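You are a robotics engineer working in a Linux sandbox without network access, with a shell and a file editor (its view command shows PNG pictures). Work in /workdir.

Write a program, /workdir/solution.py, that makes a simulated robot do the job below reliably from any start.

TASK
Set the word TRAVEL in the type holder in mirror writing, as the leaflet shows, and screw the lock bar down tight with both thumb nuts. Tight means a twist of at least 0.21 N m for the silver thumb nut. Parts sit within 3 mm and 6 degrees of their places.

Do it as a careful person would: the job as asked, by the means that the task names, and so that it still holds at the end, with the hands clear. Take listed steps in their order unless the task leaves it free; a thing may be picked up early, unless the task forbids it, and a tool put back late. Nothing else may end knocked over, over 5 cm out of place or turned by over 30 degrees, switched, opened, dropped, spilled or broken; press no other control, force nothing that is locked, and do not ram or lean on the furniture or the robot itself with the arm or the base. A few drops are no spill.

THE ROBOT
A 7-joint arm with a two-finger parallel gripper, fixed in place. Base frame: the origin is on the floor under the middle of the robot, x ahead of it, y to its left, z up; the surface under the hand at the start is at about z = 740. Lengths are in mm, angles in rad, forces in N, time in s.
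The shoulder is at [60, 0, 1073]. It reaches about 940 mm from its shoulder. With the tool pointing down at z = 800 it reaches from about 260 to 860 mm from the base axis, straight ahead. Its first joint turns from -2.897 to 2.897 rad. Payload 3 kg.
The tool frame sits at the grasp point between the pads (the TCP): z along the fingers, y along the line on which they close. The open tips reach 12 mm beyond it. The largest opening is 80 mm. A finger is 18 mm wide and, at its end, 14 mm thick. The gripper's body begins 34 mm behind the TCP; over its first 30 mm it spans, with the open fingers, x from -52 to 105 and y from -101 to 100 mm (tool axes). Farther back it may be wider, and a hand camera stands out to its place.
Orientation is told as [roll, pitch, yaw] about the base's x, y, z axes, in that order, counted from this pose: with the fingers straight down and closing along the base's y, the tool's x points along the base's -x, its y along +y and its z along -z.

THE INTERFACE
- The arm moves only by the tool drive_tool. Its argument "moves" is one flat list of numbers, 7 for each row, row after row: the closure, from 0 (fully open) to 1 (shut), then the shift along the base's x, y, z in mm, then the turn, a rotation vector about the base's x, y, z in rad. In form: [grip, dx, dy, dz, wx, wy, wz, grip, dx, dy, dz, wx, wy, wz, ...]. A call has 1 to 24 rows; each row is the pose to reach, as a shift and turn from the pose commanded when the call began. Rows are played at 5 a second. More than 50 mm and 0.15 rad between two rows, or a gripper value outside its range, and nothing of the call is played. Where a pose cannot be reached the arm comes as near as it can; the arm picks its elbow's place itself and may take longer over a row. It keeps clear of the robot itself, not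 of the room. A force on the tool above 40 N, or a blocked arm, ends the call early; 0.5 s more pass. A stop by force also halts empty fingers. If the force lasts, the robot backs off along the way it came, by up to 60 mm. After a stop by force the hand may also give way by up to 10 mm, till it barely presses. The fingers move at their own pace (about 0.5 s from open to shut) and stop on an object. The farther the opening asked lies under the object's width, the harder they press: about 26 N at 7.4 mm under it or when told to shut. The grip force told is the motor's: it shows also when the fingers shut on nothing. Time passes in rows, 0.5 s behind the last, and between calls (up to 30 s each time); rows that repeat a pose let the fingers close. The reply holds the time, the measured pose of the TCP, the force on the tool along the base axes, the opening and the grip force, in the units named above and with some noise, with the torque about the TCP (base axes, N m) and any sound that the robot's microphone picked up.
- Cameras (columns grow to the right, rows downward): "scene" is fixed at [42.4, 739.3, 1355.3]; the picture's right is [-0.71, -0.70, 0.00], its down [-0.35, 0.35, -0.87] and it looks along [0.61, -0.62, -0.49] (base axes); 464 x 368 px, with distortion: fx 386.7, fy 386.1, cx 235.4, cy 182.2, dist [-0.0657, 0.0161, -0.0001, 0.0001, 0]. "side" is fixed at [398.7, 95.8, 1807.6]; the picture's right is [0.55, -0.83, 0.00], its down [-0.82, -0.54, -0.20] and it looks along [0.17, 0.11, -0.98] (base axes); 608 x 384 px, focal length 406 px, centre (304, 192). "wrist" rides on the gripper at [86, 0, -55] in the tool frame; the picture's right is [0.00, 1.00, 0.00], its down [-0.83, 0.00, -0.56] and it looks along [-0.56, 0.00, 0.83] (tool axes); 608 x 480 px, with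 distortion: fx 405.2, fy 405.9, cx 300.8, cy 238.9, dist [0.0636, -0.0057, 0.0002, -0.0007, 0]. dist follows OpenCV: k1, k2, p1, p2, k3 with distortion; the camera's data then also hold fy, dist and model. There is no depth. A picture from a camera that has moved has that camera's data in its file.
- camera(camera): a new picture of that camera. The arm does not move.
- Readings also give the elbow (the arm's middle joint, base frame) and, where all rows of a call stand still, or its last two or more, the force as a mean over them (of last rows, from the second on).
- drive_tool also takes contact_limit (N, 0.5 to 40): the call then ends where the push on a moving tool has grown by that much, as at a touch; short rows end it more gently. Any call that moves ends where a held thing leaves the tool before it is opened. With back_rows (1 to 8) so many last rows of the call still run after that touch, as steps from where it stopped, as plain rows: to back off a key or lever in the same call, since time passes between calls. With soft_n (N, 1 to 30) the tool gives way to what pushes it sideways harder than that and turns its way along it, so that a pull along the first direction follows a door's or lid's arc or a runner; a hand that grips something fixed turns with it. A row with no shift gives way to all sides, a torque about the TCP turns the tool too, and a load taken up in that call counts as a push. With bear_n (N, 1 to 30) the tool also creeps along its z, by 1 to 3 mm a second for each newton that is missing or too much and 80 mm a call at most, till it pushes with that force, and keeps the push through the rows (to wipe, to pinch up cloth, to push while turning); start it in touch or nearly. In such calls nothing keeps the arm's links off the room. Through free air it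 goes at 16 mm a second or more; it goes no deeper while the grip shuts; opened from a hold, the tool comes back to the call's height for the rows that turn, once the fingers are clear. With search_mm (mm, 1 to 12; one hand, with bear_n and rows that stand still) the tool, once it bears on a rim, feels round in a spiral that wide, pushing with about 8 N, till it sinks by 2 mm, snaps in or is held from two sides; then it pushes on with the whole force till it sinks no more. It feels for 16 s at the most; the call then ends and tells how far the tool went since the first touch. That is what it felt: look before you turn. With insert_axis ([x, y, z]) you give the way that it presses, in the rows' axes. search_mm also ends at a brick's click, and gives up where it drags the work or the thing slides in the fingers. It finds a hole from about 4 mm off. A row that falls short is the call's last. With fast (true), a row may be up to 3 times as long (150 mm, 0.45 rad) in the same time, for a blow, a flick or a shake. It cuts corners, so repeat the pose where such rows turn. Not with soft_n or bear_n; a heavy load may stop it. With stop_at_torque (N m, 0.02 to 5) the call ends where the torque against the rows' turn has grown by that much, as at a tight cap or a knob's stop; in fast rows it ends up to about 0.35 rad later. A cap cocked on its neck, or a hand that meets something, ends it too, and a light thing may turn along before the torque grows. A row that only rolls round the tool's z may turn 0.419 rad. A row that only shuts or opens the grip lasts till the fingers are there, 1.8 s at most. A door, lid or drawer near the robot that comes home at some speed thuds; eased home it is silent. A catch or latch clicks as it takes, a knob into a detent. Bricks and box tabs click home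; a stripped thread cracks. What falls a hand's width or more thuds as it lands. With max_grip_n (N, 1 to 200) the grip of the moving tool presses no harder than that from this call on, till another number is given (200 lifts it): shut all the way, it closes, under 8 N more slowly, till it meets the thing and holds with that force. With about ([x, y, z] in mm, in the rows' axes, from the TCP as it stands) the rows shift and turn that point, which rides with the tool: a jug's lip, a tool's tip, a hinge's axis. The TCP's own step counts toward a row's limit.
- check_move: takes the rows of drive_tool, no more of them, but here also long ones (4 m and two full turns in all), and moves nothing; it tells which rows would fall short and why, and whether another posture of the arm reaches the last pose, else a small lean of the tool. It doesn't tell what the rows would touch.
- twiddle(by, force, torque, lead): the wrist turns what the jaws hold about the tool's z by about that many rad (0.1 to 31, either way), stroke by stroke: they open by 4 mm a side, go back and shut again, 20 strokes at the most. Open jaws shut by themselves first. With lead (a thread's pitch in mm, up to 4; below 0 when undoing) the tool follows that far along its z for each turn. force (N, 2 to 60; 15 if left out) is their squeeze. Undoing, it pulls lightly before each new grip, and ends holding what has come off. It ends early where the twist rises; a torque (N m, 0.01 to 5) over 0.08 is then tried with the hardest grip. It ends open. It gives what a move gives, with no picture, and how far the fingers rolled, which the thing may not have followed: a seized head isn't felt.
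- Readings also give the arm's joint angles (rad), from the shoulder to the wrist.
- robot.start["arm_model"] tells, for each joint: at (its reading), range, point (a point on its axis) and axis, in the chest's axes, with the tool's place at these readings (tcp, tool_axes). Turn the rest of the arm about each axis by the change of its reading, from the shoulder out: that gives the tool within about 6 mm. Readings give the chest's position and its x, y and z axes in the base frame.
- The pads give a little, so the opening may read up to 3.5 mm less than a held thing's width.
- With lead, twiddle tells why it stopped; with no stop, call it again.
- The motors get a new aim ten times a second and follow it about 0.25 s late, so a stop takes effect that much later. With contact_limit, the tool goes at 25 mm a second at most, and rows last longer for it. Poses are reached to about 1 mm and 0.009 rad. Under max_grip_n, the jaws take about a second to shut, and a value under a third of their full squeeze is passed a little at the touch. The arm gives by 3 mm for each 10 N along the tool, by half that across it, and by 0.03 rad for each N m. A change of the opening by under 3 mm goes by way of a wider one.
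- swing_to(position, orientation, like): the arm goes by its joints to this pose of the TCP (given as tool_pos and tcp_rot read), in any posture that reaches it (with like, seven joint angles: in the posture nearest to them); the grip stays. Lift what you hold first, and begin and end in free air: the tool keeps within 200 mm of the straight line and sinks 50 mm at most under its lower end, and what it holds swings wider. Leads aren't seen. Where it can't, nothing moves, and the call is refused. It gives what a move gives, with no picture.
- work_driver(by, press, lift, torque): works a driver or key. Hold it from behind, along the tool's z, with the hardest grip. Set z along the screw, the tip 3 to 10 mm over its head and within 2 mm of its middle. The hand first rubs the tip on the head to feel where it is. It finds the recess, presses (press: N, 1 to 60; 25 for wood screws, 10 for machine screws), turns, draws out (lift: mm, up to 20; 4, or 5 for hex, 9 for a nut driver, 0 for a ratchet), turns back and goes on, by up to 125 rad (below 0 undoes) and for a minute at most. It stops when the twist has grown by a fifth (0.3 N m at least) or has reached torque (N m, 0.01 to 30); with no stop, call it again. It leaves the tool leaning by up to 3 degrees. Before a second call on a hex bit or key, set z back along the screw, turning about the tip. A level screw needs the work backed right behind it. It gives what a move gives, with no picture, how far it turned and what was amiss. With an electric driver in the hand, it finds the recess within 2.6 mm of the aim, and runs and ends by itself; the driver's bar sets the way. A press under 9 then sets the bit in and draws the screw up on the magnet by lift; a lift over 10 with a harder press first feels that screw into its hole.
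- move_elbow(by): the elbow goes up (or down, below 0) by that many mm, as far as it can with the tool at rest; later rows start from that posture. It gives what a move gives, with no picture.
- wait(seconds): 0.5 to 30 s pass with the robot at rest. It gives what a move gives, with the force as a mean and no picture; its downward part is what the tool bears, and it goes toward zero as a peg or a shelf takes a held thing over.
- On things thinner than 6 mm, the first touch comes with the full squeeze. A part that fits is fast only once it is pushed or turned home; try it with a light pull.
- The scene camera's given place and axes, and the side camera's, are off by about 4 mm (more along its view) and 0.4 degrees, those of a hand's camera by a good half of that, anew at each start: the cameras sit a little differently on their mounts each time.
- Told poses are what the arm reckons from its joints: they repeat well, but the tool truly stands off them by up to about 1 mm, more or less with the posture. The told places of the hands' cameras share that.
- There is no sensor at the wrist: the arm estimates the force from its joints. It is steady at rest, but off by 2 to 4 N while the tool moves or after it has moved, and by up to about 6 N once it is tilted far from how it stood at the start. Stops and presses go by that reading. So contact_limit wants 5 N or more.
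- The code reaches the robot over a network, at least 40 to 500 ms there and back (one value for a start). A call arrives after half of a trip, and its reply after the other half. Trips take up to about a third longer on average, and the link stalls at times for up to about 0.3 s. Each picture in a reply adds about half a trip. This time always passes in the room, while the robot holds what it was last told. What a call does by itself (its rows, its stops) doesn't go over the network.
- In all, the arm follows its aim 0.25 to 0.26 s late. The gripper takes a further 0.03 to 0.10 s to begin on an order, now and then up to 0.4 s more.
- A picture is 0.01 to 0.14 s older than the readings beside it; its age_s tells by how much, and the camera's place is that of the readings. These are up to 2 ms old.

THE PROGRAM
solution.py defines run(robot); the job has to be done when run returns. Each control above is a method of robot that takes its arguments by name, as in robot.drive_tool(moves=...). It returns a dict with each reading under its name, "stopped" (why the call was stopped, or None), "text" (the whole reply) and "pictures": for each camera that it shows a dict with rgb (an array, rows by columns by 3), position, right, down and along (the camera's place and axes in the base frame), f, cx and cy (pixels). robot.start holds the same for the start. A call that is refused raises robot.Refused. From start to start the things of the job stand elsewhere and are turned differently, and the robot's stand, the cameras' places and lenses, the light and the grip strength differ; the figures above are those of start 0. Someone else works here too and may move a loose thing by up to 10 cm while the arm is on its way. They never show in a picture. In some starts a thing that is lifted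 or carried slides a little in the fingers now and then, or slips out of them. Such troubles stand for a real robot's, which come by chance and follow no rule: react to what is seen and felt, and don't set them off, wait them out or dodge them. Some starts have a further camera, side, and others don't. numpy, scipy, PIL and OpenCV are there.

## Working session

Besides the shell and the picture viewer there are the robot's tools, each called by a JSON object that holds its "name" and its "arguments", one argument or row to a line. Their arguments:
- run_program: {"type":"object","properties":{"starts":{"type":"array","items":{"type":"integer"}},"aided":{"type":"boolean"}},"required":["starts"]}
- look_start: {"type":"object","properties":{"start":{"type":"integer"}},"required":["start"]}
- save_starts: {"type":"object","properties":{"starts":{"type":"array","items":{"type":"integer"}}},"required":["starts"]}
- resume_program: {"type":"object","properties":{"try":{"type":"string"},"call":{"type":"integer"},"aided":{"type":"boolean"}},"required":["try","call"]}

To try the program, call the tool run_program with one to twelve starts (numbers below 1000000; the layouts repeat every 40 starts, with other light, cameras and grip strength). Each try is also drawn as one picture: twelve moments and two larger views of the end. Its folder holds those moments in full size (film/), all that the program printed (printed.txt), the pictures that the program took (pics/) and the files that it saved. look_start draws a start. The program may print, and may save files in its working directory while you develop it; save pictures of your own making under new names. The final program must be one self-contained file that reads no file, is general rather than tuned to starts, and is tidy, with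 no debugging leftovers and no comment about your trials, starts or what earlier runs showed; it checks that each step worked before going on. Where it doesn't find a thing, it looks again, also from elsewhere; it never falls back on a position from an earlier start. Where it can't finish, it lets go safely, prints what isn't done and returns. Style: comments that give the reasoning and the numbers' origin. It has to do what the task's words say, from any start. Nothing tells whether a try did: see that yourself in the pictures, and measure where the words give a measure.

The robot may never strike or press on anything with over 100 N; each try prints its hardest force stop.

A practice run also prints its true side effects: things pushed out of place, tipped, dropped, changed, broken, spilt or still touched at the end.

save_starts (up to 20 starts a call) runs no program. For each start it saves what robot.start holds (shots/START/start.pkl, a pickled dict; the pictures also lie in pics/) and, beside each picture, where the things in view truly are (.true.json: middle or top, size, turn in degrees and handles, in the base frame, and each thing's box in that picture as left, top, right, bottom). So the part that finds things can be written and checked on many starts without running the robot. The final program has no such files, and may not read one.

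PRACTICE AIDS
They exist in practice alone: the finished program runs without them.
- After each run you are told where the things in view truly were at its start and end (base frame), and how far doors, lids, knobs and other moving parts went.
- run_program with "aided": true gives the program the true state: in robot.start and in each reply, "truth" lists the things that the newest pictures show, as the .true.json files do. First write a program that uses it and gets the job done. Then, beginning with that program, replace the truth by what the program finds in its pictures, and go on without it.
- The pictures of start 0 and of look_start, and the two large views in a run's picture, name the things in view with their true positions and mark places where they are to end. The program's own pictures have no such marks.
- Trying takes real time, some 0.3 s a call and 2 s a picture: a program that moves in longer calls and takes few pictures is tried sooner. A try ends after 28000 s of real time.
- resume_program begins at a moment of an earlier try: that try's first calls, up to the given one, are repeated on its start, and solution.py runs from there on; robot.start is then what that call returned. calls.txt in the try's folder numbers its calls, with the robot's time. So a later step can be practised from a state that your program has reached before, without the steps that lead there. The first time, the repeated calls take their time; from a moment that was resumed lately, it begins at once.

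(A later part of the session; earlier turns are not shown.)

```bash
cd /workdir && cat src/f_bench.py src/g_arm.py
```

```text
# ---------------------------------------------------------------- what stands where

LEGIBLE = 1.4  # pixels per mm on a face from which E and F cannot be mixed up


class Part:
    """A loose thing. A type's name is its letter, or None while that has not been read."""

    def __init__(self, shape, T, name=None):
        self.shape, self.T, self.name = shape, T, name
        self.closeness = 0.0  # pixels per mm in the views that gave the pose
        self.sharpness = 0.0  # the same on the face when the letter was read
        self.place = None  # its pose in the holder's frame, once it has been put there

    def __str__(self):
        return f"type {self.name or 'of unknown letter'}" if self.shape is TYPE else f"the {self.name}"

    @property
    def read(self):
        return self.shape is not TYPE or self.sharpness > LEGIBLE

    def twin_nearest(self, T):
        """Of the poses that a symmetric part may equally be said to have, the one nearest to T."""
        return min((self.T @ twin for twin in self.shape.twins), key=lambda twin: apart(T, twin)[1])

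    @property
    def middle(self):
        return apply(self.T, self.shape.middle)

    @property
    def boxes(self):
        return placed(self.T, self.shape.boxes)


class Bench:
    """The model of the bench, kept in step with the pictures."""

    def __init__(self, board):
        self.board = board
        self.holder = None
        self.leaflet = None
        self.parts = []
        self.doubts = []  # (shape, spot): where such a part seemed to be, though no model fits yet

    @property
    def z(self):
        return self.board[2, 3] - BOARD_THICKNESS

    @property
    def assembled(self):
        return [part for part in self.parts if part.place is not None]

    def of(self, shape):
        return [part for part in self.parts if part.shape is shape]

    def floor(self):
        return placed(self.board, [box(2000, 2000, (-200, -BOARD_THICKNESS)), box(*BOARD_HALF, (-200, 0))])

    def sheet(self):
        """The leaflet; while it has not been found, all the room behind the board counts as taken."""
        if self.leaflet is not None:
            return placed(self.leaflet, [box(LEAFLET_HALF + 1, (0, LEAFLET_LENGTH), (-80, 1))])
        behind = self.board @ pose(None, (0, BOARD_HALF[1] + 15, -BOARD_THICKNESS)) @ LEAFLET_LEAN
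        return placed(behind, [box(500, (0, LEAFLET_LENGTH), (-80, 0))])

    def things(self, but=None):
        """Boxes of all that stands on bench and board."""
        boxes = placed(self.board, BAR_RESTS)
        if self.holder is not None:
            boxes += placed(self.holder, HOLDER.boxes)
        return boxes + [b for part in self.parts if part is not but for b in part.boxes]

    def obstacles(self, but=None):
        brass = [b for shape, spot in self.doubts if shape is TYPE for b in placed(pose(None, spot), [box(15, 15, 25)])]
        return self.things(but) + self.sheet() + brass

    def doubt(self, shape, spot):
        if all(other is not shape or norm(spot - where) > 20 for other, where in self.doubts):
            self.doubts.append((shape, spot))

    def forget(self, part):
        self.parts.remove(part)
        self.doubt(part.shape, part.middle)

    def blockers(self, spot, but=None, radius=90):
        """What may hide something near a spot from a camera that looks from above."""
        return [(T, half + 0.3) for T, half in self.things(but) if distance_to([(T, half)], spot) < radius]

    def tops(self, points, but=None):
        """The height of the level surface under each point."""
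        tops = np.full(len(points), self.z)
        bars = [b for part in self.of(BAR) if part is not but for b in part.boxes]
        for T, half in self.floor() + placed(self.board, BAR_RESTS) + placed(self.holder, HOLDER.boxes[:2]) + bars:
            over = (abs(local(T, points)[:, :2]) <= half[:2]).all(1)
            tops[over] = np.maximum(tops[over], T[2, 3] + half[2])
        return tops

    def levels(self, spot, radius, but=None):
        """Heights of the level surfaces within a radius of a spot."""
        tops = self.tops(spot + np.c_[np.r_[polygon(radius, 12), [(0, 0)]], np.zeros(13)], but)
        if (abs(local(self.holder, spot)[:2]) < (3 * POCKET_PITCH, radius)).all():
            tops = np.r_[tops, self.holder[2, 3] + POCKET_FLOOR]
        return np.unique(tops.round(1))

    def in_play(self, view, spot):
        """Whether a spot is on or near the board, and not a drawing on the leaflet."""
        near = (abs(local(self.board, spot)[:2]) < BOARD_HALF + 170).all()
        return near and not hidden(self.sheet(), spot + 25 * unit(view.eye - spot), view.eye)

    def showing(self, part, views, share=0.7):
        """The views that show enough of a part, from near enough and not at a grazing angle."""
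        points, blockers = apply(part.T, part.shape.points[::4]), self.blockers(part.middle, part, 150)
        return [view for view in views if view.scale(part.middle) > 0.9 and unit(view.eye - part.middle)[2] > 0.35
                and view.shows(points, blockers).mean() > share]

    def brass_map(self, view, but=None, glare=-0.2):
        """1 on brass that no known type explains, -1 on bare bench, near 0 where one cannot tell."""
        image = np.maximum(2 * view.brass - 1, np.where(view.glare, glare, -1)).astype(np.float32)
        image[silhouette(view, self.things(but)) & (image < -0.2)] = -0.2
        known = [b for part in self.of(TYPE) if part is not but for b in part.boxes]
        image[silhouette(view, known + view.fingers + placed(self.board, BAR_RESTS), 1.5)] = 0
        image[[0, -1]] = image[:, [0, -1]] = 0
        return image

    def settle(self, part, T, views, slack, reaches=(6, 4, 2.5, 1.5)):
        """Fit a part from a first guess. If it rests flat, its height is known, which steadies the rest."""
        shape = part.shape
        blockers = self.blockers(apply(T, shape.middle), part, 150 if shape is BAR else 90)
        free, agreement = fit(shape, T, views, blockers, slack, reaches=reaches)
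        # A part that is all but level and does not rest on a level surface would have to float.
        options = [(free, agreement - 0.15 * (tilt(free) < 5 * DEG))]
        for start in (T, free):
            if tilt(start) < 12 * DEG:
                levels = self.levels(start[:3, 3], 9, part)
                level = levels[abs(levels - start[2, 3]).argmin()]
                if shape is BAR:
                    level = self.tops(apply(start, shape.skin), part).max()
                if abs(level - start[2, 3]) < (14 if shape is BAR else 6):
                    # Moving along the line of sight keeps the part where it shows in the picture.
                    pixel = views[-1].project(apply(start, shape.middle))
                    middle = views[-1].on_level(pixel, level + shape.middle[2])[0]
                    flat = pose(turn(heading(start) * Z), middle - shape.middle)
                    flat, agreement = fit(shape, flat, views, blockers, LEVEL, reaches=reaches)
                    options.append((flat, agreement + 0.06))
        return max(options, key=lambda option: option[1])

    def plausible(self, part, T):
        """Whether the part would stand clear of the bench and of the other loose parts."""
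        others = [b for other in self.parts if other is not part and other.shape is not BAR for b in other.boxes]
        points = apply(T, part.shape.skin)
        return (distance_to(self.floor(), points).min() > -3.5
                and (distance_to(others, points) < -2.5).mean() < 0.03)

    def refit(self, part, views, guesses=None):
        """Fit a part anew and tell whether the views bear it out."""
        results = []
        # Brass that faces the lamp shows plain white, so glare does not speak against a type.
        maps = [self.brass_map(view, part, glare=0.6) for view in views] if part.shape is TYPE else None
        # One view tells height and tilt poorly, so a known part keeps them.
        slack = LEVEL if guesses is None and len(views) == 1 else np.array([3, 3, 3, 0.1, 0.1, 0.3])

        def consider(guess):
            T, score = self.settle(part, guess, views, slack)
            letter, sharpness = None, 0.0
            if part.shape is TYPE:
                blockers = self.blockers(T[:3, 3], part)
                letter, turned, sharpness = read_letter(T, views, blockers)
                if letter:
                    T, score = self.settle(part, turned, views, slack, (3, 2, 1.5))
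                cover, most = brass_cover(T[None], views, maps, blockers)
                score += 0.25 * bool(letter) + 0.8 * min(float(cover[0] / most[0]) - 0.6, 0.1)
            elif part.shape is NUT:
                score -= 0.5 * (not (self.shows_hole if abs(T[2, 2]) > 0.25 else self.shows_rim)(T, views))
            else:
                score -= 0.5 * (not self.shows_red(T, views, part))
            results.append((score - (not self.plausible(part, T)), T, letter, sharpness))

        def best():
            return max(results, key=lambda result: result[0])

        for guess in [part.T] if guesses is None else guesses:
            consider(guess)
            if best()[0] > 1.05:
                break
        # Nearly symmetric twins of the best pose lie beyond the reach of the fit.
        if part.shape is TYPE and not (best()[2] or part.name):
            for twin in (turn(np.pi * X), turn(90 * DEG * Z)):
                consider(about_middle(TYPE, best()[1], twin))
        elif part.shape is NUT:
            consider(best()[1] @ pose(turn(15 * DEG * Z)))
        elif part.shape is BAR:
            consider(fit_lengthwise(BAR, best()[1], views, self.blockers(best()[1][:3, 3], part, 150), slack, 36)[0])
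        score, T, letter, sharpness = best()
        # Glare washes edges out, so less is asked of a known part that lies in it.
        glare = np.mean([sample(view.glare.astype(np.float32), view.project(apply(T, part.shape.skin))) for view in views])
        if score < 0.55 - 0.3 * glare * (guesses is None):
            return False
        closeness = max(view.scale(T[:3, 3]) for view in views)
        if letter and sharpness > min(part.sharpness, LEGIBLE):
            part.name, part.sharpness, part.T = letter, sharpness, T
        if closeness > min(part.closeness, 1.8):
            part.closeness, part.T = closeness, T
        return True

    @staticmethod
    def shows_hole(T, views):
        for view, end in itertools.product(views, (0, NUT_HEIGHT)):
            mouth = apply(T, end * Z)
            if unit(view.eye - mouth) @ T[:3, 2] * (1 if end else -1) > 0.3 and view.shows(mouth):
                metal = view.project(apply(T, np.c_[polygon(5.5, 16), np.full(16, end)]))
                if (sample(view.grey, view.project(mouth)) < 0.85 * np.percentile(sample(view.grey, metal), 20)
                        and abs(np.median(sample(view.redness, metal))) < 0.25):
                    return True
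        return False

    def shows_rim(self, T, views):
        middle = apply(T, 9 * Z)
        return (abs(self.levels(middle, 5) + 13.5 - middle[2]).min() < 3
                and all(abs(sample(view.redness, view.project(middle + 13.5 * Z))) < 0.1 for view in views))

    def shows_red(self, T, views, part):
        points = apply(T, grid(range(-110, 111, 10), (-13, 13), BAR_THICKNESS / 2)).reshape(-1, 3)
        seen = np.concatenate([sample(view.redness, view.project(points))[view.shows(points, self.things(part))]
                               for view in views])
        return len(seen) > 5 and (seen > 0.4).mean() > 0.8

    def update(self, views):
        """Drop the parts that are no longer where they were, and add those that are new in the views."""
        for part in [part for part in self.parts if part.place is None]:
            showing = self.showing(part, views, {TYPE: 0.7, BAR: 0.45, NUT: 0.85}[part.shape])
            if showing and not self.refit(part, sorted(showing, key=lambda view: view.scale(part.middle))[-3:]):
                self.forget(part)
        self.doubts = [(shape, spot) for shape, spot in self.doubts
                       if not any(view.shows(spot, self.things(), 40) for view in views)]
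        if not self.of(BAR):
            self.add_bar(views)
        self.add_types(views)
        self.add_nuts(views)
        self.doubts = [(shape, spot) for shape, spot in self.doubts
                       if all(norm(spot - part.middle) > 22 for part in self.parts)]

    def move_holder(self, T):
        """The holder stands loose on the board, and what has been put in place goes along with it."""
        self.holder = T
        for part in self.assembled:
            part.T = T @ part.place

    def assembly(self):
        """The holder as one shape with the tops of the parts in it, which hide most of its own edges."""
        edges, opaque = list(HOLDER.edges), list(HOLDER.opaque)
        for part in self.assembled:
            top = 2 * part.shape.middle[2]
            edges += placed_edges(part.place, [e for e in part.shape.edges if min(e[0][2], e[1][2]) > top - 0.1])
            opaque += placed(part.place, part.shape.boxes)
        return Shape(opaque, edges, 3.0, play=0.4)

    def follow_holder(self, view):
        """Fit the holder anew and tell whether the view bears it out."""
        others = [b for part in self.parts if part.place is None for b in placed(part.T, part.shape.boxes, 0.7)]
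        slack = np.array([2, 2, 0.3, 0.0005, 0.0005, 0.02])
        T, agreement = fit_lengthwise(self.assembly(), levelled(self.holder), [view], others, slack)
        log("holder", offset(self.holder, T), round(agreement, 2))
        if agreement > 0.7:
            self.move_holder(T)
        return agreement > 0.7

    def put(self, part, place):
        part.place, part.T = place, self.holder @ place

    def in_place(self, part, view):
        """Whether a view shows a part home in its place, and a type with its letter the right way up."""
        blockers = self.blockers(part.middle, part, 150)
        # Its guides hold the part sideways, so what a misfit can tell is that it stands proud.
        guesses = [part.T @ pose(turn(angle * DEG * Z)) for angle in ((0, 10, 20) if part.shape is NUT else (0,))]
        T, agreement = max((fit(part.shape, guess, [view], blockers, np.array([0.3, 0.3, 2, 0.005, 0.005, 0.03]))
                            for guess in guesses), key=lambda f: f[1])
        off = norm((T - part.T)[:3, 3])
        log(" in_place", part, offset(part.T, T), round(agreement, 2), read_letter(T, [view], blockers)[::2] if part.shape is TYPE else "")
        if part.shape is TYPE:
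            letter, upright, _ = read_letter(T, [view], blockers)
            if letter != part.name or apart(upright, part.T)[1] > 6 * DEG:
                return False
        return agreement > 0.55 and off < 2.2

    def nearest_views(self, views, spot):
        clear = [view for view in views if view.shows(spot + 10 * Z, self.blockers(spot), 15 * view.scale(spot))]
        return sorted(clear, key=lambda view: view.scale(spot))[-3:]

    def add_types(self, views):
        tried = []
        while len(tried) < 24:
            blobs = []
            for view in views:
                fresh = cv2.morphologyEx((self.brass_map(view) > 0.3).astype(np.uint8), cv2.MORPH_OPEN, np.ones((5, 5)))
                _, _, stats, centres = cv2.connectedComponentsWithStats(fresh)
                for pixel, area in zip(centres[1:], stats[1:, cv2.CC_STAT_AREA]):
                    spot = self.first_hit(view, pixel, 14)
                    # The least that a whole type shows is about 250 square mm.
                    if (area / view.scale(spot) ** 2 > 120 and self.in_play(view, spot)
                            and view.shows(spot, margin=15 * view.scale(spot))
                            and all(norm(spot - other) > 6 for other in tried)):
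                        blobs.append((view.scale(spot), spot, view))
            if not blobs:
                return
            _, spot, view = max(blobs, key=lambda blob: blob[0])
            tried.append(spot)
            near = self.nearest_views(views, spot) or [view]
            part = Part(TYPE, pose(None, spot))
            guesses = guess_type(near, [self.brass_map(view) for view in near], spot, self.levels(spot, 20))
            guesses += [T for T in self.holder @ POCKETS if norm(apply(T, TYPE.middle) - spot) < 35]
            if self.refit(part, near, guesses):
                self.parts.append(part)
            else:
                self.doubt(TYPE, spot)

    def first_hit(self, view, pixel, height):
        """Where the ray through a pixel first comes within a height of what lies below it."""
        for level in self.z + np.array([BOARD_THICKNESS + HOLDER_TOP, BOARD_THICKNESS, 0]):
            spot = view.on_level(pixel, level + height)[0]
            if self.levels(spot, 1).max() > level - 2:
                break
        return spot

    def add_nuts(self, views):
        holes = [(view, pixel) for view in views for pixel in nut_holes(view, self.board[2, 3] + NUT_HEIGHT)]
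        for spot in self.try_nuts(views, holes, guess_nut):
            self.doubt(NUT, spot)
        if len(self.of(NUT)) < 2 and len(views) > 1:
            rims = [(view, pixel) for view in views
                    for pixel in nut_rims(view, silhouette(view, self.things() + view.fingers, 4))]
            self.try_nuts(views, rims, guess_standing_nut)

    def try_nuts(self, views, cues, guess):
        """Add the nuts that fit at the cues' pixels. Gives the spots where none does."""
        cues, misfits = [(view, pixel, self.first_hit(view, pixel, NUT_HEIGHT)) for view, pixel in cues], []
        for view, pixel, spot in sorted(cues, key=lambda cue: -cue[0].scale(cue[2])):
            taken = [b for part in self.parts if part.shape is not BAR for b in placed(part.T, part.shape.boxes, 3)]
            if not self.in_play(view, spot) or not view.shows(spot, taken, 12 * view.scale(spot)):
                continue
            near = [other for other in self.nearest_views(views, spot) if other is not view][-2:] + [view]
            rough = [fit(NUT, T, near, self.blockers(spot), np.array([2, 2, 1, 0.05, 0.05, 0.3]), reaches=(7, 4, 2))
                     for T in guess(view, pixel, self.levels(spot, 18))]
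            part = Part(NUT, pose(None, spot), "nut")
            if self.refit(part, near, [T for T, _ in sorted(rough, key=lambda r: -r[1])[:4]]):
                self.parts.append(part)
            else:
                misfits.append(spot)
        return misfits

    def add_bar(self, views):
        """Look for a red frame of the bar's size on its rests, on the board and on the holder."""
        step = 2.0
        xs, ys = np.arange(-450, 450, step), np.arange(-300, 200, step)
        guesses = []
        for view, height in itertools.product(views, (12, 0, HOLDER_TOP, STUD_TOP)):
            points = apply(self.board, grid(xs, ys, height + BAR_THICKNESS))
            red = sample(view.redness, view.project(points)) > 0.45
            red[red] = view.shows(points[red], self.sheet())
            for contour in cv2.findContours(red.astype(np.uint8), cv2.RETR_EXTERNAL, cv2.CHAIN_APPROX_SIMPLE)[0]:
                (column, row), size, angle = cv2.minAreaRect(contour)
                misfit = abs(max(size) * step - 230) + abs(min(size) * step - 36) / 2
                if misfit < 40 and min(size) * step > 18:
                    axes = turn((angle + 90 * (size[0] < size[1])) * DEG * Z)
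                    guesses.append((misfit, self.board @ pose(axes, (xs[0] + column * step, ys[0] + row * step, height))))
        guesses = [T for _, T in sorted(guesses, key=lambda guess: guess[0])[:5]]
        if not guesses:
            return
        part = Part(BAR, guesses[0], "bar")
        near, blockers = self.showing(part, views, 0.4)[-4:], self.blockers(part.middle, radius=150)
        leans = [0 * X] + [way * lean * DEG for lean in (27 * X, 55 * X, 90 * X, 7 * Y) for way in (-1, 1)]
        rough = [fit(BAR, about_middle(BAR, T, turn(lean)), near, blockers, np.array([20, 20, 8, 0.05, 0.05, 0.5]),
                     reaches=(14, 10, 6, 3, 1.5)) for T in guesses for lean in leans if near]
        if near and self.refit(part, near, [T for T, _ in sorted(rough, key=lambda r: -r[1])[:5]]):
            self.parts.append(part)
        else:
            self.doubt(BAR, part.middle)


# ---------------------------------------------------------------- the arm

# Link lengths, from the joints' axes in the arm's model.
UPPER_ARM, FOREARM, FOREARM_KINK, WRIST_BACK, WRIST_ASIDE = 326.6, 392.8, 0.21, 207.0, 88.0
WIDE_OPEN = 80.0


class Arm:
    """Moves the tool and keeps its last readings."""

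    def __init__(self, robot):
        self.robot = robot
        model = robot.start["arm_model"]
        self.shoulder = np.add(robot.start["chest position"], model["point"][0])
        self.roll_range = np.array(model["range"][6])
        self.note(robot.start)
        self.closure = float(np.clip(1 - self.opening / WIDE_OPEN, 0, 1))

    def note(self, reply):
        self.T = pose(Rotation.from_euler("xyz", reply["tcp_rot"]).as_matrix() @ DOWN, reply["tool_pos"])
        self.opening, self.grip = reply["gripper_width"], reply["grasp_force"]
        return reply

    def outward(self, position, z):
        """The way from the shoulder to the wrist's end, split into its parts along and across the tool."""
        way = position - WRIST_BACK * z - self.shoulder
        along = (way * z).sum(-1)
        return along, way - along[..., None] * z

    def posture(self, poses):
        """The span from shoulder to wrist and the last two joints' angles, with the elbow up."""
        x, y, z, position = np.moveaxis(poses[..., :3, :], -1, 0)
        along, out = self.outward(position, z)
        across = norm(out) - WRIST_ASIDE
        span = np.hypot(along, across)
        corner = np.arccos(np.clip((FOREARM ** 2 + span ** 2 - UPPER_ARM ** 2) / (2 * FOREARM * span), -1, 1))
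        roll = wrapped(np.arctan2((out * y).sum(-1), -(out * x).sum(-1)), self.roll_range.mean())
        return span, np.arctan2(across, along) - corner - FOREARM_KINK, roll

    def strain(self, poses):
        """A cost that grows toward the arm's limits and with the tool's lean; infinite beyond them."""
        span, bend, roll = self.posture(poses)
        spare = np.ptp(self.roll_range) / 2 - abs(roll - self.roll_range.mean())
        lean = np.arccos(np.clip(-poses[..., 2, 2], -1, 1))
        cost = (6 * ramp(span, 685, 715) ** 2 + 2 * ramp(-bend, -0.35, -0.1) + 2 * ramp(-spare, -0.45, -0.2)
                + (lean / (45 * DEG)) ** 2 + 4 * ramp(lean, 55 * DEG, 68 * DEG))
        return np.where((span > 280) & (span < 715) & (bend > 0.1) & (spare > 0.2) & (lean < 68 * DEG), cost, np.inf)

    def line(self, A, B, step=35.0):
        """Rows from A to B. The roll goes the way round that the last joint's range allows."""
        first, last = self.posture(np.array([A, B]))[2]
        distance, angle = apart(A, B)
        count = int(max(distance / step, max(angle, abs(last - first) + distance / 600) / 0.1)) + 1
        poses = []
        for share in np.arange(1, count + 1) / count:
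            z, position = (A + share * (B - A))[:3, 2:].T
            z, roll = unit(z), first + share * (last - first)
            out = unit(self.outward(position, z)[1])
            x = -np.cos(roll) * out - np.sin(roll) * np.cross(z, out)
            poses.append(pose(np.c_[x, np.cross(z, x), z], position))
        return poses

    def drive(self, poses, **options):
        """Play poses as rows. Gives the reason if the robot stopped early."""
        start = self.T
        for k in range(0, len(poses), 24):
            rows = [np.r_[self.closure, T[:3, 3] - start[:3, 3], turn_vector(T[:3, :3] @ start[:3, :3].T)]
                    for T in poses[k:k + 24]]
            stopped = self.note(self.robot.drive_tool(moves=np.ravel(rows).tolist(), **options))["stopped"]
            if stopped:
                return stopped
            start = poses[k + len(rows) - 1]
        return None

    def move(self, T, step=35.0, **options):
        return self.drive(self.line(self.T, T, step), **options)

    def ease(self, T, step=10.0, **options):
        """Go to a pose's height and roll, but only half way across: joint friction makes small corrections overshoot."""
        aim = nudged(self.T, offset(self.T, T) * (0.5, 0.5, 0.5, 0.5, 0.5, 1))
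        aim[2, 3] = T[2, 3]
        return self.move(aim, step, **options)

    def open_to(self, opening, **options):
        self.closure = float(np.clip(1 - opening / WIDE_OPEN, 0, 1))
        self.drive([self.T] * 2, **options)

    def put_down(self):
        """The last resort for letting go: sink till something bears the load, open a little and rise."""
        self.move(shifted(self.T, (BENCH_Z - self.T[2, 3]) * Z), 2, contact_limit=6)
        self.open_to(self.opening + 8)
        self.move(shifted(self.T, 80 * Z), 10)

    def rest(self):
        return self.note(self.robot.wait(seconds=0.5))
```

```bash
cd /workdir && cat src/h_plan.py src/i_scout.py
```

```text
# ---------------------------------------------------------------- planning

JAW_GAP = 2.0  # the least room between an open pad and the part


class Grasps:
    """Ways to hold a shape: the tool's poses in its frame, widths, costs, and which can put it in place."""

    def __init__(self, rows):
        self.poses, self.widths, self.costs, self.final = map(np.array, zip(*rows))
        frames, self.halves = map(np.array, zip(*[stacked(hand(width + 2 * JAW_GAP)) for width in self.widths]))
        self.frames = self.poses[:, None] @ frames


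def from_above(yaw, pitch, aside, height, roll=0):
    """A grasp that closes along y after a yaw, leans by a pitch, and sits aside toward its lean."""
    return (pose(turn(yaw * DEG * Z)) @
            pose(turn(pitch * DEG * Y) @ turn(roll * DEG * X) @ DOWN, (np.copysign(aside, pitch), 0, height)))


def type_grasps():
    rows = []
    for yaw, pitch in itertools.product(range(0, 360, 90), np.arange(-180, 180, 7.5)):
        # In the holder the neighbours leave room for the fingers only in front and behind.
        if abs(pitch) < 100:
            rows += [(from_above(yaw, pitch, aside, height), 18.0 if yaw % 180 else 16.0, cost,
                      yaw % 180 == 0 and abs(pitch) < 25 and height < 35 and aside < 8)
                     for aside, height, cost in ((0, 31.5, 0), (4, 31.5, 0.8), (7.5, 32, 1.5), (10, 33, 2),
                                                 (0, 37, 1.5), (5, 37, 3), (10, 36, 4))]
        if abs(pitch) > 55:
            rows += [(from_above(yaw, pitch, aside, 9), 20.0, 1 + aside / 7, False) for aside in (0, 7)]
    # For a type that is hemmed in: from face to foot, or askew across the stem's corners.
    ends = [pose(turn(way * 90 * DEG * X), (0, 0, TYPE_HEIGHT / 2)) for way in (-1, 1)]
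    rows += [(end @ from_above(0, pitch, 0, 0) @ pose(None, (0, 0, -6)), TYPE_HEIGHT, 4, False)
             for end in ends for pitch in range(0, 360, 15)]
    rows += [(from_above(yaw, pitch, 0, 33), 16 * abs(np.cos(yaw * DEG)) + 18 * abs(np.sin(yaw * DEG)), 8, False)
             for yaw in np.arange(0, 360, 22.5) if yaw % 90 for pitch in range(-30, 31, 15)]
    return Grasps(rows)


def nut_grasps():
    return Grasps([(from_above(yaw, pitch, aside, 9 + rise * np.sign(90 - abs(pitch))), 27.0, cost,
                    abs(pitch) < 1 and cost == 0)
                   for yaw in range(0, 360, 30) for pitch in np.arange(-180, 180, 7.5)
                   for aside, rise, cost in ((0, 5.5, 0), (0, 9, 1.5), (6, 8, 3), (3, 11.5, 4))])


def bar_grasps():
    """The fingertips stay near the bar's underside, since the holder is wider than the bar."""
    rows = []
    for yaw, pitch, along in itertools.product((0, 180), range(-20, 21, 10), range(-45, 46, 15)):
        height, cost = 10.5 + abs(pitch) / 8, (along / 25) ** 2 + abs(pitch) / 10
        rows += [(pose(None, along * X) @ from_above(yaw, pitch, 0, height + rise, roll), 34.0,
                  cost + abs(roll) / 2 + rise, abs(roll) < 8)
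                 for roll in (0, -4, 4, -10, 10, -16, 16) for rise in (0, 3)]
        # A bar that has come to stand on its edge is taken across its thickness.
        rows += [(pose(turn(way * 90 * DEG * X), (along, 0, 3)) @ from_above(yaw, pitch, 0, 16, roll),
                  BAR_THICKNESS, cost + abs(roll) / 5, False) for way in (-1, 1) for roll in (0, -15, 15)]
    return Grasps(rows)


GRASPS = {TYPE: type_grasps(), NUT: nut_grasps(), BAR: bar_grasps()}

# The ways in which a part can rest, each followed by tilts from which it settles that way when let go.
# Near the bench the hand can lean only 33 degrees one way and 48 the other, which is short of a quarter turn.
ATTITUDES = {TYPE: [[0 * X, 11 * X, -11 * X, 11 * Y, -11 * Y], [95 * X, 110 * X], [-95 * X, -110 * X],
                    [93 * Y, 110 * Y], [-93 * Y, -110 * Y]],
             NUT: [[0 * X, 11 * X, 22 * X, 33 * X], [90 * X, 98 * X, 106 * X], [180 * X]],
             BAR: [[0 * X, 12 * X, -12 * X, 68 * X, -68 * X]]}


class Planner:
    """Chooses grasps, spots to regrip on, viewpoints and routes, all clear of the modelled things."""

    def __init__(self, arm, bench):
        self.arm, self.bench = arm, bench
        self.failures = []  # tool poses at which a grip went wrong

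    def grasp_costs(self, part, T):
        grasps = GRASPS[part.shape]
        tools = T @ grasps.poses
        costs = self.arm.strain(tools)
        able = np.isfinite(costs)
        around = placed(inverse(T), self.bench.floor() + self.bench.obstacles(part))
        gaps = clearances(grasps.frames[able], grasps.halves[able], around, 8.0)
        costs[able] += np.where(gaps > 0.5, (2.5 / np.maximum(gaps, 0.5)) ** 2, np.inf)
        return costs + self.mistrust(tools)

    def mistrust(self, tools):
        """A cost for tool poses like those that have gone wrong, so that the next try is a different one."""
        return sum(3 * (norm((tools - failed)[..., :3, 3]) < 15) * (abs(tools - failed)[..., :3, :3].max((-1, -2)) < 0.2)
                   for failed in self.failures)

    def free_spots(self, part):
        """A few level spots on the board or just before it, as far from other things as may be."""
        board, obstacles = self.bench.board, self.bench.obstacles(part)
        xs = np.arange(-300, 301, 20)
        spots = apply(board, np.r_[grid(xs, np.arange(-110, 51, 20), 0),
                                   grid(xs, (-180, -200), -BOARD_THICKNESS)].reshape(-1, 3))
        # The hand can lean farthest at about 570 mm from the shoulder.
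        merit = (np.minimum(distance_to(obstacles, spots + 10 * Z), 110)
                 - 0.25 * abs(norm((spots - self.arm.shoulder)[:, :2]) - 570) - 0.02 * norm(spots - part.middle))
        chosen = []
        for _ in range(3):
            chosen.append(spots[merit.argmax()])
            merit[norm(spots - chosen[-1]) < 90] = -np.inf
        return chosen

    def rests(self, part):
        """Poses in which the part could be let go, and for each the index of the one that it settles in."""
        shape, obstacles = part.shape, self.bench.obstacles(part)
        groups = [[self.bench.board @ BAR_HOME @ twin] for twin in BAR.twins if shape is BAR]
        for spot, tilts, yaw in itertools.product(self.free_spots(part), ATTITUDES[shape], range(0, 360, 30)):
            turns = [turn(yaw * DEG * Z) @ turn(vector * DEG) for vector in tilts]
            groups.append([pose(axes, spot - axes @ shape.middle - ((shape.skin - shape.middle) @ axes[2]).min() * Z)
                           for axes in turns])
        poses, settled = [], []
        for group in groups:
            if room(shifted(group[0], 9 * Z), shape.boxes, obstacles) > 8:
                poses, settled = poses + group, settled + [len(poses)] * len(group)
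        if not poses:
            raise Trouble(f"there is no spot to set {part} down")
        return np.array(poses), settled

    def next_move(self, part, goals):
        """The grasp to take now, where to put the part with it, and whether that is one of the goals.

        It is the first step of the cheapest chain of grasps and rests; None if there is no chain.
        """
        grasps, regrip = GRASPS[part.shape], 3.0
        here = self.grasp_costs(part, part.T) + grasps.costs
        if part.name is None:  # an unread type has no goal yet; it is stood up to be read
            goals = [T for T in self.rests(part)[0] if tilt(T) < 20 * DEG]
        at_goals = np.array([self.grasp_costs(part, shifted(T, 4 * bool(part.name) * Z)) for T in goals])
        at_goals[:, ~grasps.final & bool(part.name)] = np.inf
        direct = here + at_goals
        totals, places = direct, list(goals)
        if direct.min() > here.min() + regrip + 1:
            rests, settled = self.rests(part)
            # A part never comes to rest quite as foreseen, so awkward grasps count for more there.
            table = 1.5 * np.array([self.grasp_costs(part, T) for T in rests])
            onward = at_goals.min(0)
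            for _ in range(4):
                putting = table + (table + grasps.costs + onward).min(1, keepdims=True)[settled] + regrip
                onward = np.r_[at_goals, putting].min(0)
            totals, places = np.r_[direct, here + putting], places + list(rests)
        place, k = np.unravel_index(totals.argmin(), totals.shape)
        return (k, places[place], bool(part.name) and place < len(goals)) if np.isfinite(totals.min()) else None

    def next_push(self, part):
        """Where the shut fingers start and end to slide a part that cannot be gripped into the open, or None."""
        bench, obstacles = self.bench, self.bench.obstacles(part)
        points = apply(part.T, part.shape.skin)
        along = part.T[:3, abs(part.T[2, :3]).argmin()]
        ways = [turn(quarter * 90 * DEG * Z) @ unit(along * (1, 1, 0)) for quarter in range(4)]
        # The part may rub along what it touches now, but must keep away from all else.
        others = [b for b in obstacles if room(part.T, part.shape.boxes, [b]) > 3]
        rubbed = [b for b in obstacles if room(part.T, part.shape.boxes, [b]) <= 3]
        options = []
        for way, length in itertools.product(ways, (40, 80, 120, 160, 200)):
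            steps = np.arange(0, length + 1, 10.0)[:, None] * way
            slid = [shifted(part.T, step) for step in steps]
            depths = distance_to(rubbed, points + steps[:, None]).min(1)
            if (room(slid, part.shape.boxes, others).min() < 2 or depths.min() < min(depths[0], 0) - 2
                    or np.ptp(bench.tops(part.middle + steps[[0, -1]], part)) > 1):
                continue
            after = min(30, (self.grasp_costs(part, slid[-1]) + GRASPS[part.shape].costs).min())
            behind = part.middle + way * (((points - part.middle) @ way).min() - 4)
            breadth = np.ptp(points @ np.cross(Z, way))
            for quarter, aside in itertools.product(range(4), (0, -breadth / 4, breadth / 4)):
                # Shut fingers are 18 by 28 mm; their tips skim 2.5 mm over the surface.
                spot = behind - way * (14 if quarter % 2 else 9) + aside * np.cross(Z, way)
                axes = turn((np.arctan2(way[1], way[0]) + quarter * 90 * DEG) * Z) @ DOWN
                start = pose(axes, np.r_[spot[:2], bench.levels(part.middle, 15, part).min() + 14.5])
                tools = np.array([shifted(start, step) for step in steps])
                if room(tools, hand(0), bench.floor() + obstacles).min() > 1:
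                    cost = after + length / 40 + abs(aside) / 4 + self.arm.strain(tools).max() + self.mistrust(start)
                    options.append((cost, start, tools[-1]))
        cost, *ends = min(options, key=lambda option: option[0], default=(np.inf,))
        return ends if np.isfinite(cost) else None

    def can_put(self, hold, T):
        """Whether the hand has the reach and the room to let go of a held part at a pose."""
        tool = shifted(T @ inverse(hold), 6 * Z)
        around = self.bench.floor() + self.bench.things() + self.bench.sheet()
        return np.isfinite(self.arm.strain(tool)) and room(tool, hand(self.arm.opening + 3), around)[0] > 0

    def rest_for(self, part, hold):
        """Where a part that is already in the fingers is most easily set down."""
        rests, _ = self.rests(part)
        tools = rests @ inverse(hold)
        costs = self.arm.strain(tools) + abs(self.arm.posture(tools)[2] - self.arm.posture(self.arm.T)[2])
        costs += 6 * (1 - rests[:, 2, 2])  # upright if it can be
        raised = [shifted(T, 4 * Z) for T in tools]
        costs[room(raised, hand(self.arm.opening + 8), self.bench.floor() + self.bench.obstacles()) < 1] = np.inf
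        if not np.isfinite(costs).any():
            raise Trouble(f"there is no spot to set {part} down")
        return rests[costs.argmin()]

    def opening(self, T, width):
        """The widest opening round a part that does not bring the fingers close to anything."""
        obstacles = self.bench.floor() + self.bench.obstacles()
        openings = width + 2 * np.array([7, 5, 3.5, JAW_GAP])
        gaps = np.array([room(T, hand(opening), obstacles, 3.0)[0] for opening in openings])
        return openings[np.argmax(gaps > gaps[-1] - 0.1)]

    def viewpoint(self, mount, spot, distance, sight, part=None):
        """A tool pose from which the camera sees a spot, looking as nearly along sight as it can."""
        poses, costs = [], []
        for yaw, pitch, roll in itertools.product(range(0, 360, 15), range(-30, 31, 10), (-15, 0, 15)):
            axes = from_above(yaw, pitch, 0, 0, roll)[:3, :3]
            for farther in (1, 1.25, 1.6):
                poses.append(pose(axes, spot - axes @ apply(mount, farther * distance * Z)))
                costs.append(8 * norm(axes @ mount[:3, 2] - sight) + 6 * farther + abs(roll) / 30)
        poses = np.array(poses)
        costs = costs + self.arm.strain(poses)
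        costs[room(poses, hand(WIDE_OPEN), self.bench.floor() + self.bench.obstacles()) < 12] = np.inf
        best = np.argsort(costs)[:150]
        if part is not None:
            points, blockers = apply(part.T, part.shape.skin), self.bench.things(part) + self.bench.sheet()
            costs[best] += [15 * hidden(blockers, points, apply(T, mount[:3, 3])).mean() for T in poses[best]]
        if not np.isfinite(costs[best].min()):
            raise Trouble("the camera cannot be brought to look there")
        return poses[best[costs[best].argmin()]]

    def route(self, goal, boxes):
        """Rows to a goal: up, across and down, higher or nearer to the robot where that is needed."""
        start, board = self.arm.T, self.bench.board
        obstacles = self.bench.floor() + self.bench.obstacles()
        wanted = min(10.0, room([start, goal], boxes, obstacles).min() - 0.5)
        corners = skin(boxes, np.inf)
        # On the way across, all of the hand passes over the tallest parts, wherever they have been moved.
        across = norm((goal - start)[:2, 3]) > 15 or apart(start, goal)[1] > 10 * DEG
        rises = [max(0.0, board[2, 3] + STUD_TOP + 12 - apply(T, corners)[:, 2].min()) * across for T in (start, goal)]
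        for lift, pull in sorted(itertools.product((0, 25, 60, 120, 200), (0, 40, 90, 160)), key=sum):
            first, last = (shifted(T, (rise + lift) * Z) for T, rise in zip((start, goal), rises))
            inward = [shifted(T, pull * unit((self.arm.shoulder - T[:3, 3]) * (1, 1, 0))) for T in (first, last)]
            stations = [start, first, *inward, last, goal]
            rows = [T for A, B in zip(stations, stations[1:]) if not np.allclose(A, B) for T in self.arm.line(A, B)]
            rows = np.array(rows + [goal])
            span, bend, _ = self.arm.posture(np.r_[[start], rows])
            if (span.max() < max(712, span[0] + 1, span[-1] + 1) and bend.min() > min(0.05, bend[0] - 0.02)
                    and room(rows, boxes, obstacles).min() >= wanted):
                return list(rows)
        raise Trouble("there is no clear way for the hand")


# ---------------------------------------------------------------- looking round

def sight(bearing, slant=34 * DEG):
    """A line of sight by its compass bearing and its slant from the vertical."""
    return turn(bearing * Z) @ (np.sin(slant), 0, -np.cos(slant))


class Scout:
    """Takes the hand camera about and keeps the model of the bench up to date."""

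    def __init__(self, robot):
        self.robot, self.arm = robot, Arm(robot)
        self.mount = inverse(self.arm.T) @ told_pose(robot.start["pictures"]["wrist"])
        self.correction = np.eye(4)
        self.bench = self.planner = None
        self.held = self.hold = None  # the part in the fingers, and its pose in the tool's frame

    def picture(self):
        self.arm.rest()  # the arm creeps on a little after a move
        picture = self.robot.camera(camera="wrist")["pictures"]["wrist"]
        return View(picture, self.correction, placed(self.arm.T, fingers(self.arm.opening) + self.load(), 0.7))

    def load(self):
        return placed(self.hold, self.held.shape.boxes) if self.held else []

    def travel(self, T):
        stopped = self.arm.drive(self.planner.route(T, hand(self.arm.opening) + self.load()))
        distance, angle = apart(self.arm.T, T)
        if stopped or distance > 5 or angle > 3 * DEG:
            raise Trouble(f"the hand did not get there ({stopped or 'out of reach'})")

    def bearing(self, spot):
        return np.arctan2(*(spot - self.arm.shoulder)[1::-1])

    def look(self, spot, distance, direction=None, part=None):
        direction = sight(self.bearing(spot)) if direction is None else direction
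        return self.view_from(self.planner.viewpoint(self.mount, spot, distance, direction, part))

    def view_from(self, T):
        self.travel(T)
        if self.arm.closure > 0 and not self.held:
            self.arm.open_to(WIDE_OPEN)
        return self.picture()

    def find_bench(self):
        """Find the board from afar, then the holder, and calibrate the hand camera on the holder."""
        level = BENCH_Z + BOARD_THICKNESS
        views = [View(picture) for picture in self.robot.start["pictures"].values()]
        board, start = find_board(views, level), self.arm.T
        for bearing in (0, -35, 35, 70, -70):
            if board is None:
                # The hand stays at its starting height, well above anything on the bench.
                axes = turn(bearing * DEG * Z)
                self.arm.move(pose(axes @ DOWN, np.r_[(self.arm.shoulder + 400 * axes[:, 0])[:2], start[2, 3]]))
                views += [self.picture(), View(self.robot.camera(camera="scene")["pictures"]["scene"])]
                board = find_board(views, level)
        if board is None:
            raise Trouble("the green board was not found")
        self.bench = Bench(board)
        self.planner = Planner(self.arm, self.bench)

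        for _ in range(3):
            views = [self.seek_holder(board @ pose(None, (0, -30, 0)))]
            holders = [self.bench.holder]
            for bearing, slant in ((-80, 34), (0, 8), (0, 40), (90, 34), (45, 20), (-45, 20), (130, 34)):
                direction = sight(heading(holders[0]) + (90 + bearing) * DEG, slant * DEG)
                view = self.look(apply(holders[0], HOLDER_TOP * Z), 185, direction)
                seen = find_holder(view, holders[0], 20)
                if seen is not None:
                    views, holders = views + [view], holders + [seen]
                if len(views) == 5:
                    self.correction, self.bench.holder = calibrate(views, holders)
                    board[2, 3] = self.bench.holder[2, 3]
                    return
        raise Missing("the type holder could not be measured")

    def seek_holder(self, near):
        """Look for the holder round a pose. Gives the view that shows it."""
        for x in (0, -120, 120, -220, 220):
            guess = near @ pose(None, x * X)
            view = self.look(apply(guess, HOLDER_TOP * Z), 290)
            holder = find_holder(view, guess, 110, self.bench.assembly())
            if holder is not None:
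                self.bench.move_holder(holder)
                return view
        raise Missing("the type holder was not found")

    def survey(self, rows=(-135, 60), columns=(-285, -95, 95, 285), askew=0.0):
        """Go over the board and the bench round it; each picture covers about 350 by 280 mm."""
        bench = self.bench
        spots = [apply(bench.board, (x, y, 10)) for k, y in enumerate(rows) for x in columns[::(-1) ** k]]
        views = [self.look(spot, 265, sight(self.bearing(spot) + askew)) for spot in spots]
        if bench.leaflet is None:
            board = find_board(views, bench.board[2, 3])
            bench.board = bench.board if board is None else board
            bench.leaflet = find_leaflet(views, bench.board)
        bench.update(views)

    def inspect(self, spot, part=None, askew=0.0):
        """Two close looks from different sides, which also give the pose of a part that is not level."""
        bearing, slant = self.bearing(spot) + askew, 34 * DEG
        if part is not None and 65 * DEG < tilt(part.T) < 135 * DEG:
            bearing, slant = np.arctan2(-part.T[1, 2], -part.T[0, 2]), 55 * DEG
        self.bench.update([self.look(spot, 165, sight(bearing + side * DEG, lean), part)
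                           for side, lean in ((-50, 34 * DEG), (20, slant))])

    def locate(self, name):
        """The part of that name. Unread types and odd spots are looked at first, then the whole bench again."""
        bench, shape = self.bench, {"bar": BAR, "nut": NUT}.get(name, TYPE)
        sweeps = [{}, dict(rows=(-260, -90, 80), columns=(-420, -210, 0, 210, 420), askew=0.6), dict(askew=-0.9), None]
        for askew, sweep in zip((0, 0.7, -0.7, 1.5), sweeps):
            visited = []
            while True:
                named = [part for part in bench.parts if part.name == name and part.place is None]
                if named:
                    return max(named, key=lambda part: part.sharpness)
                unsure = sorted([part for part in bench.of(shape) if not part.read], key=lambda part: part.sharpness)
                leads = [(part.middle, part) for part in unsure if not part.name]
                leads += [(spot, None) for other, spot in bench.doubts if other is shape]
                leads += [(part.middle, part) for part in unsure]
                leads = [lead for lead in leads if all(norm(lead[0] - spot) > 15 for spot in visited)]
                if not leads or len(visited) > 15:
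                    break
                visited.append(leads[0][0])
                self.inspect(*leads[0], askew)
            # The spares stand upright, so a fallen type whose face cannot be seen belongs to the word.
            fallen = [part for part in unsure if not part.name and tilt(part.T) > 20 * DEG]
            if fallen:
                return fallen[0]
            if sweep is not None:
                self.survey(**sweep)
        raise Missing(f"{name} was not found")

    def unseen(self, parts):
        """Those of the parts that are not seen in their places, neither from here nor from elsewhere."""
        bench = self.bench
        for side in (None, 0, -50, 50):
            spot = np.mean([part.middle for part in parts], 0)
            if side is None:
                view = self.picture()
            else:
                view = self.look(spot, 190, sight(heading(bench.holder) + (90 + side) * DEG))
            if bench.follow_holder(view):
                parts = [part for part in parts if not bench.in_place(part, view)]
            elif side == 0:
                self.seek_holder(bench.holder)
            if not parts:
                break
        return parts

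    def confirm(self, parts):
        """Whether all the parts are seen in their places. The others are forgotten, to be looked for anew."""
        missed = self.unseen(parts)
        for part in missed:
            self.bench.forget(part)
        return not missed
```

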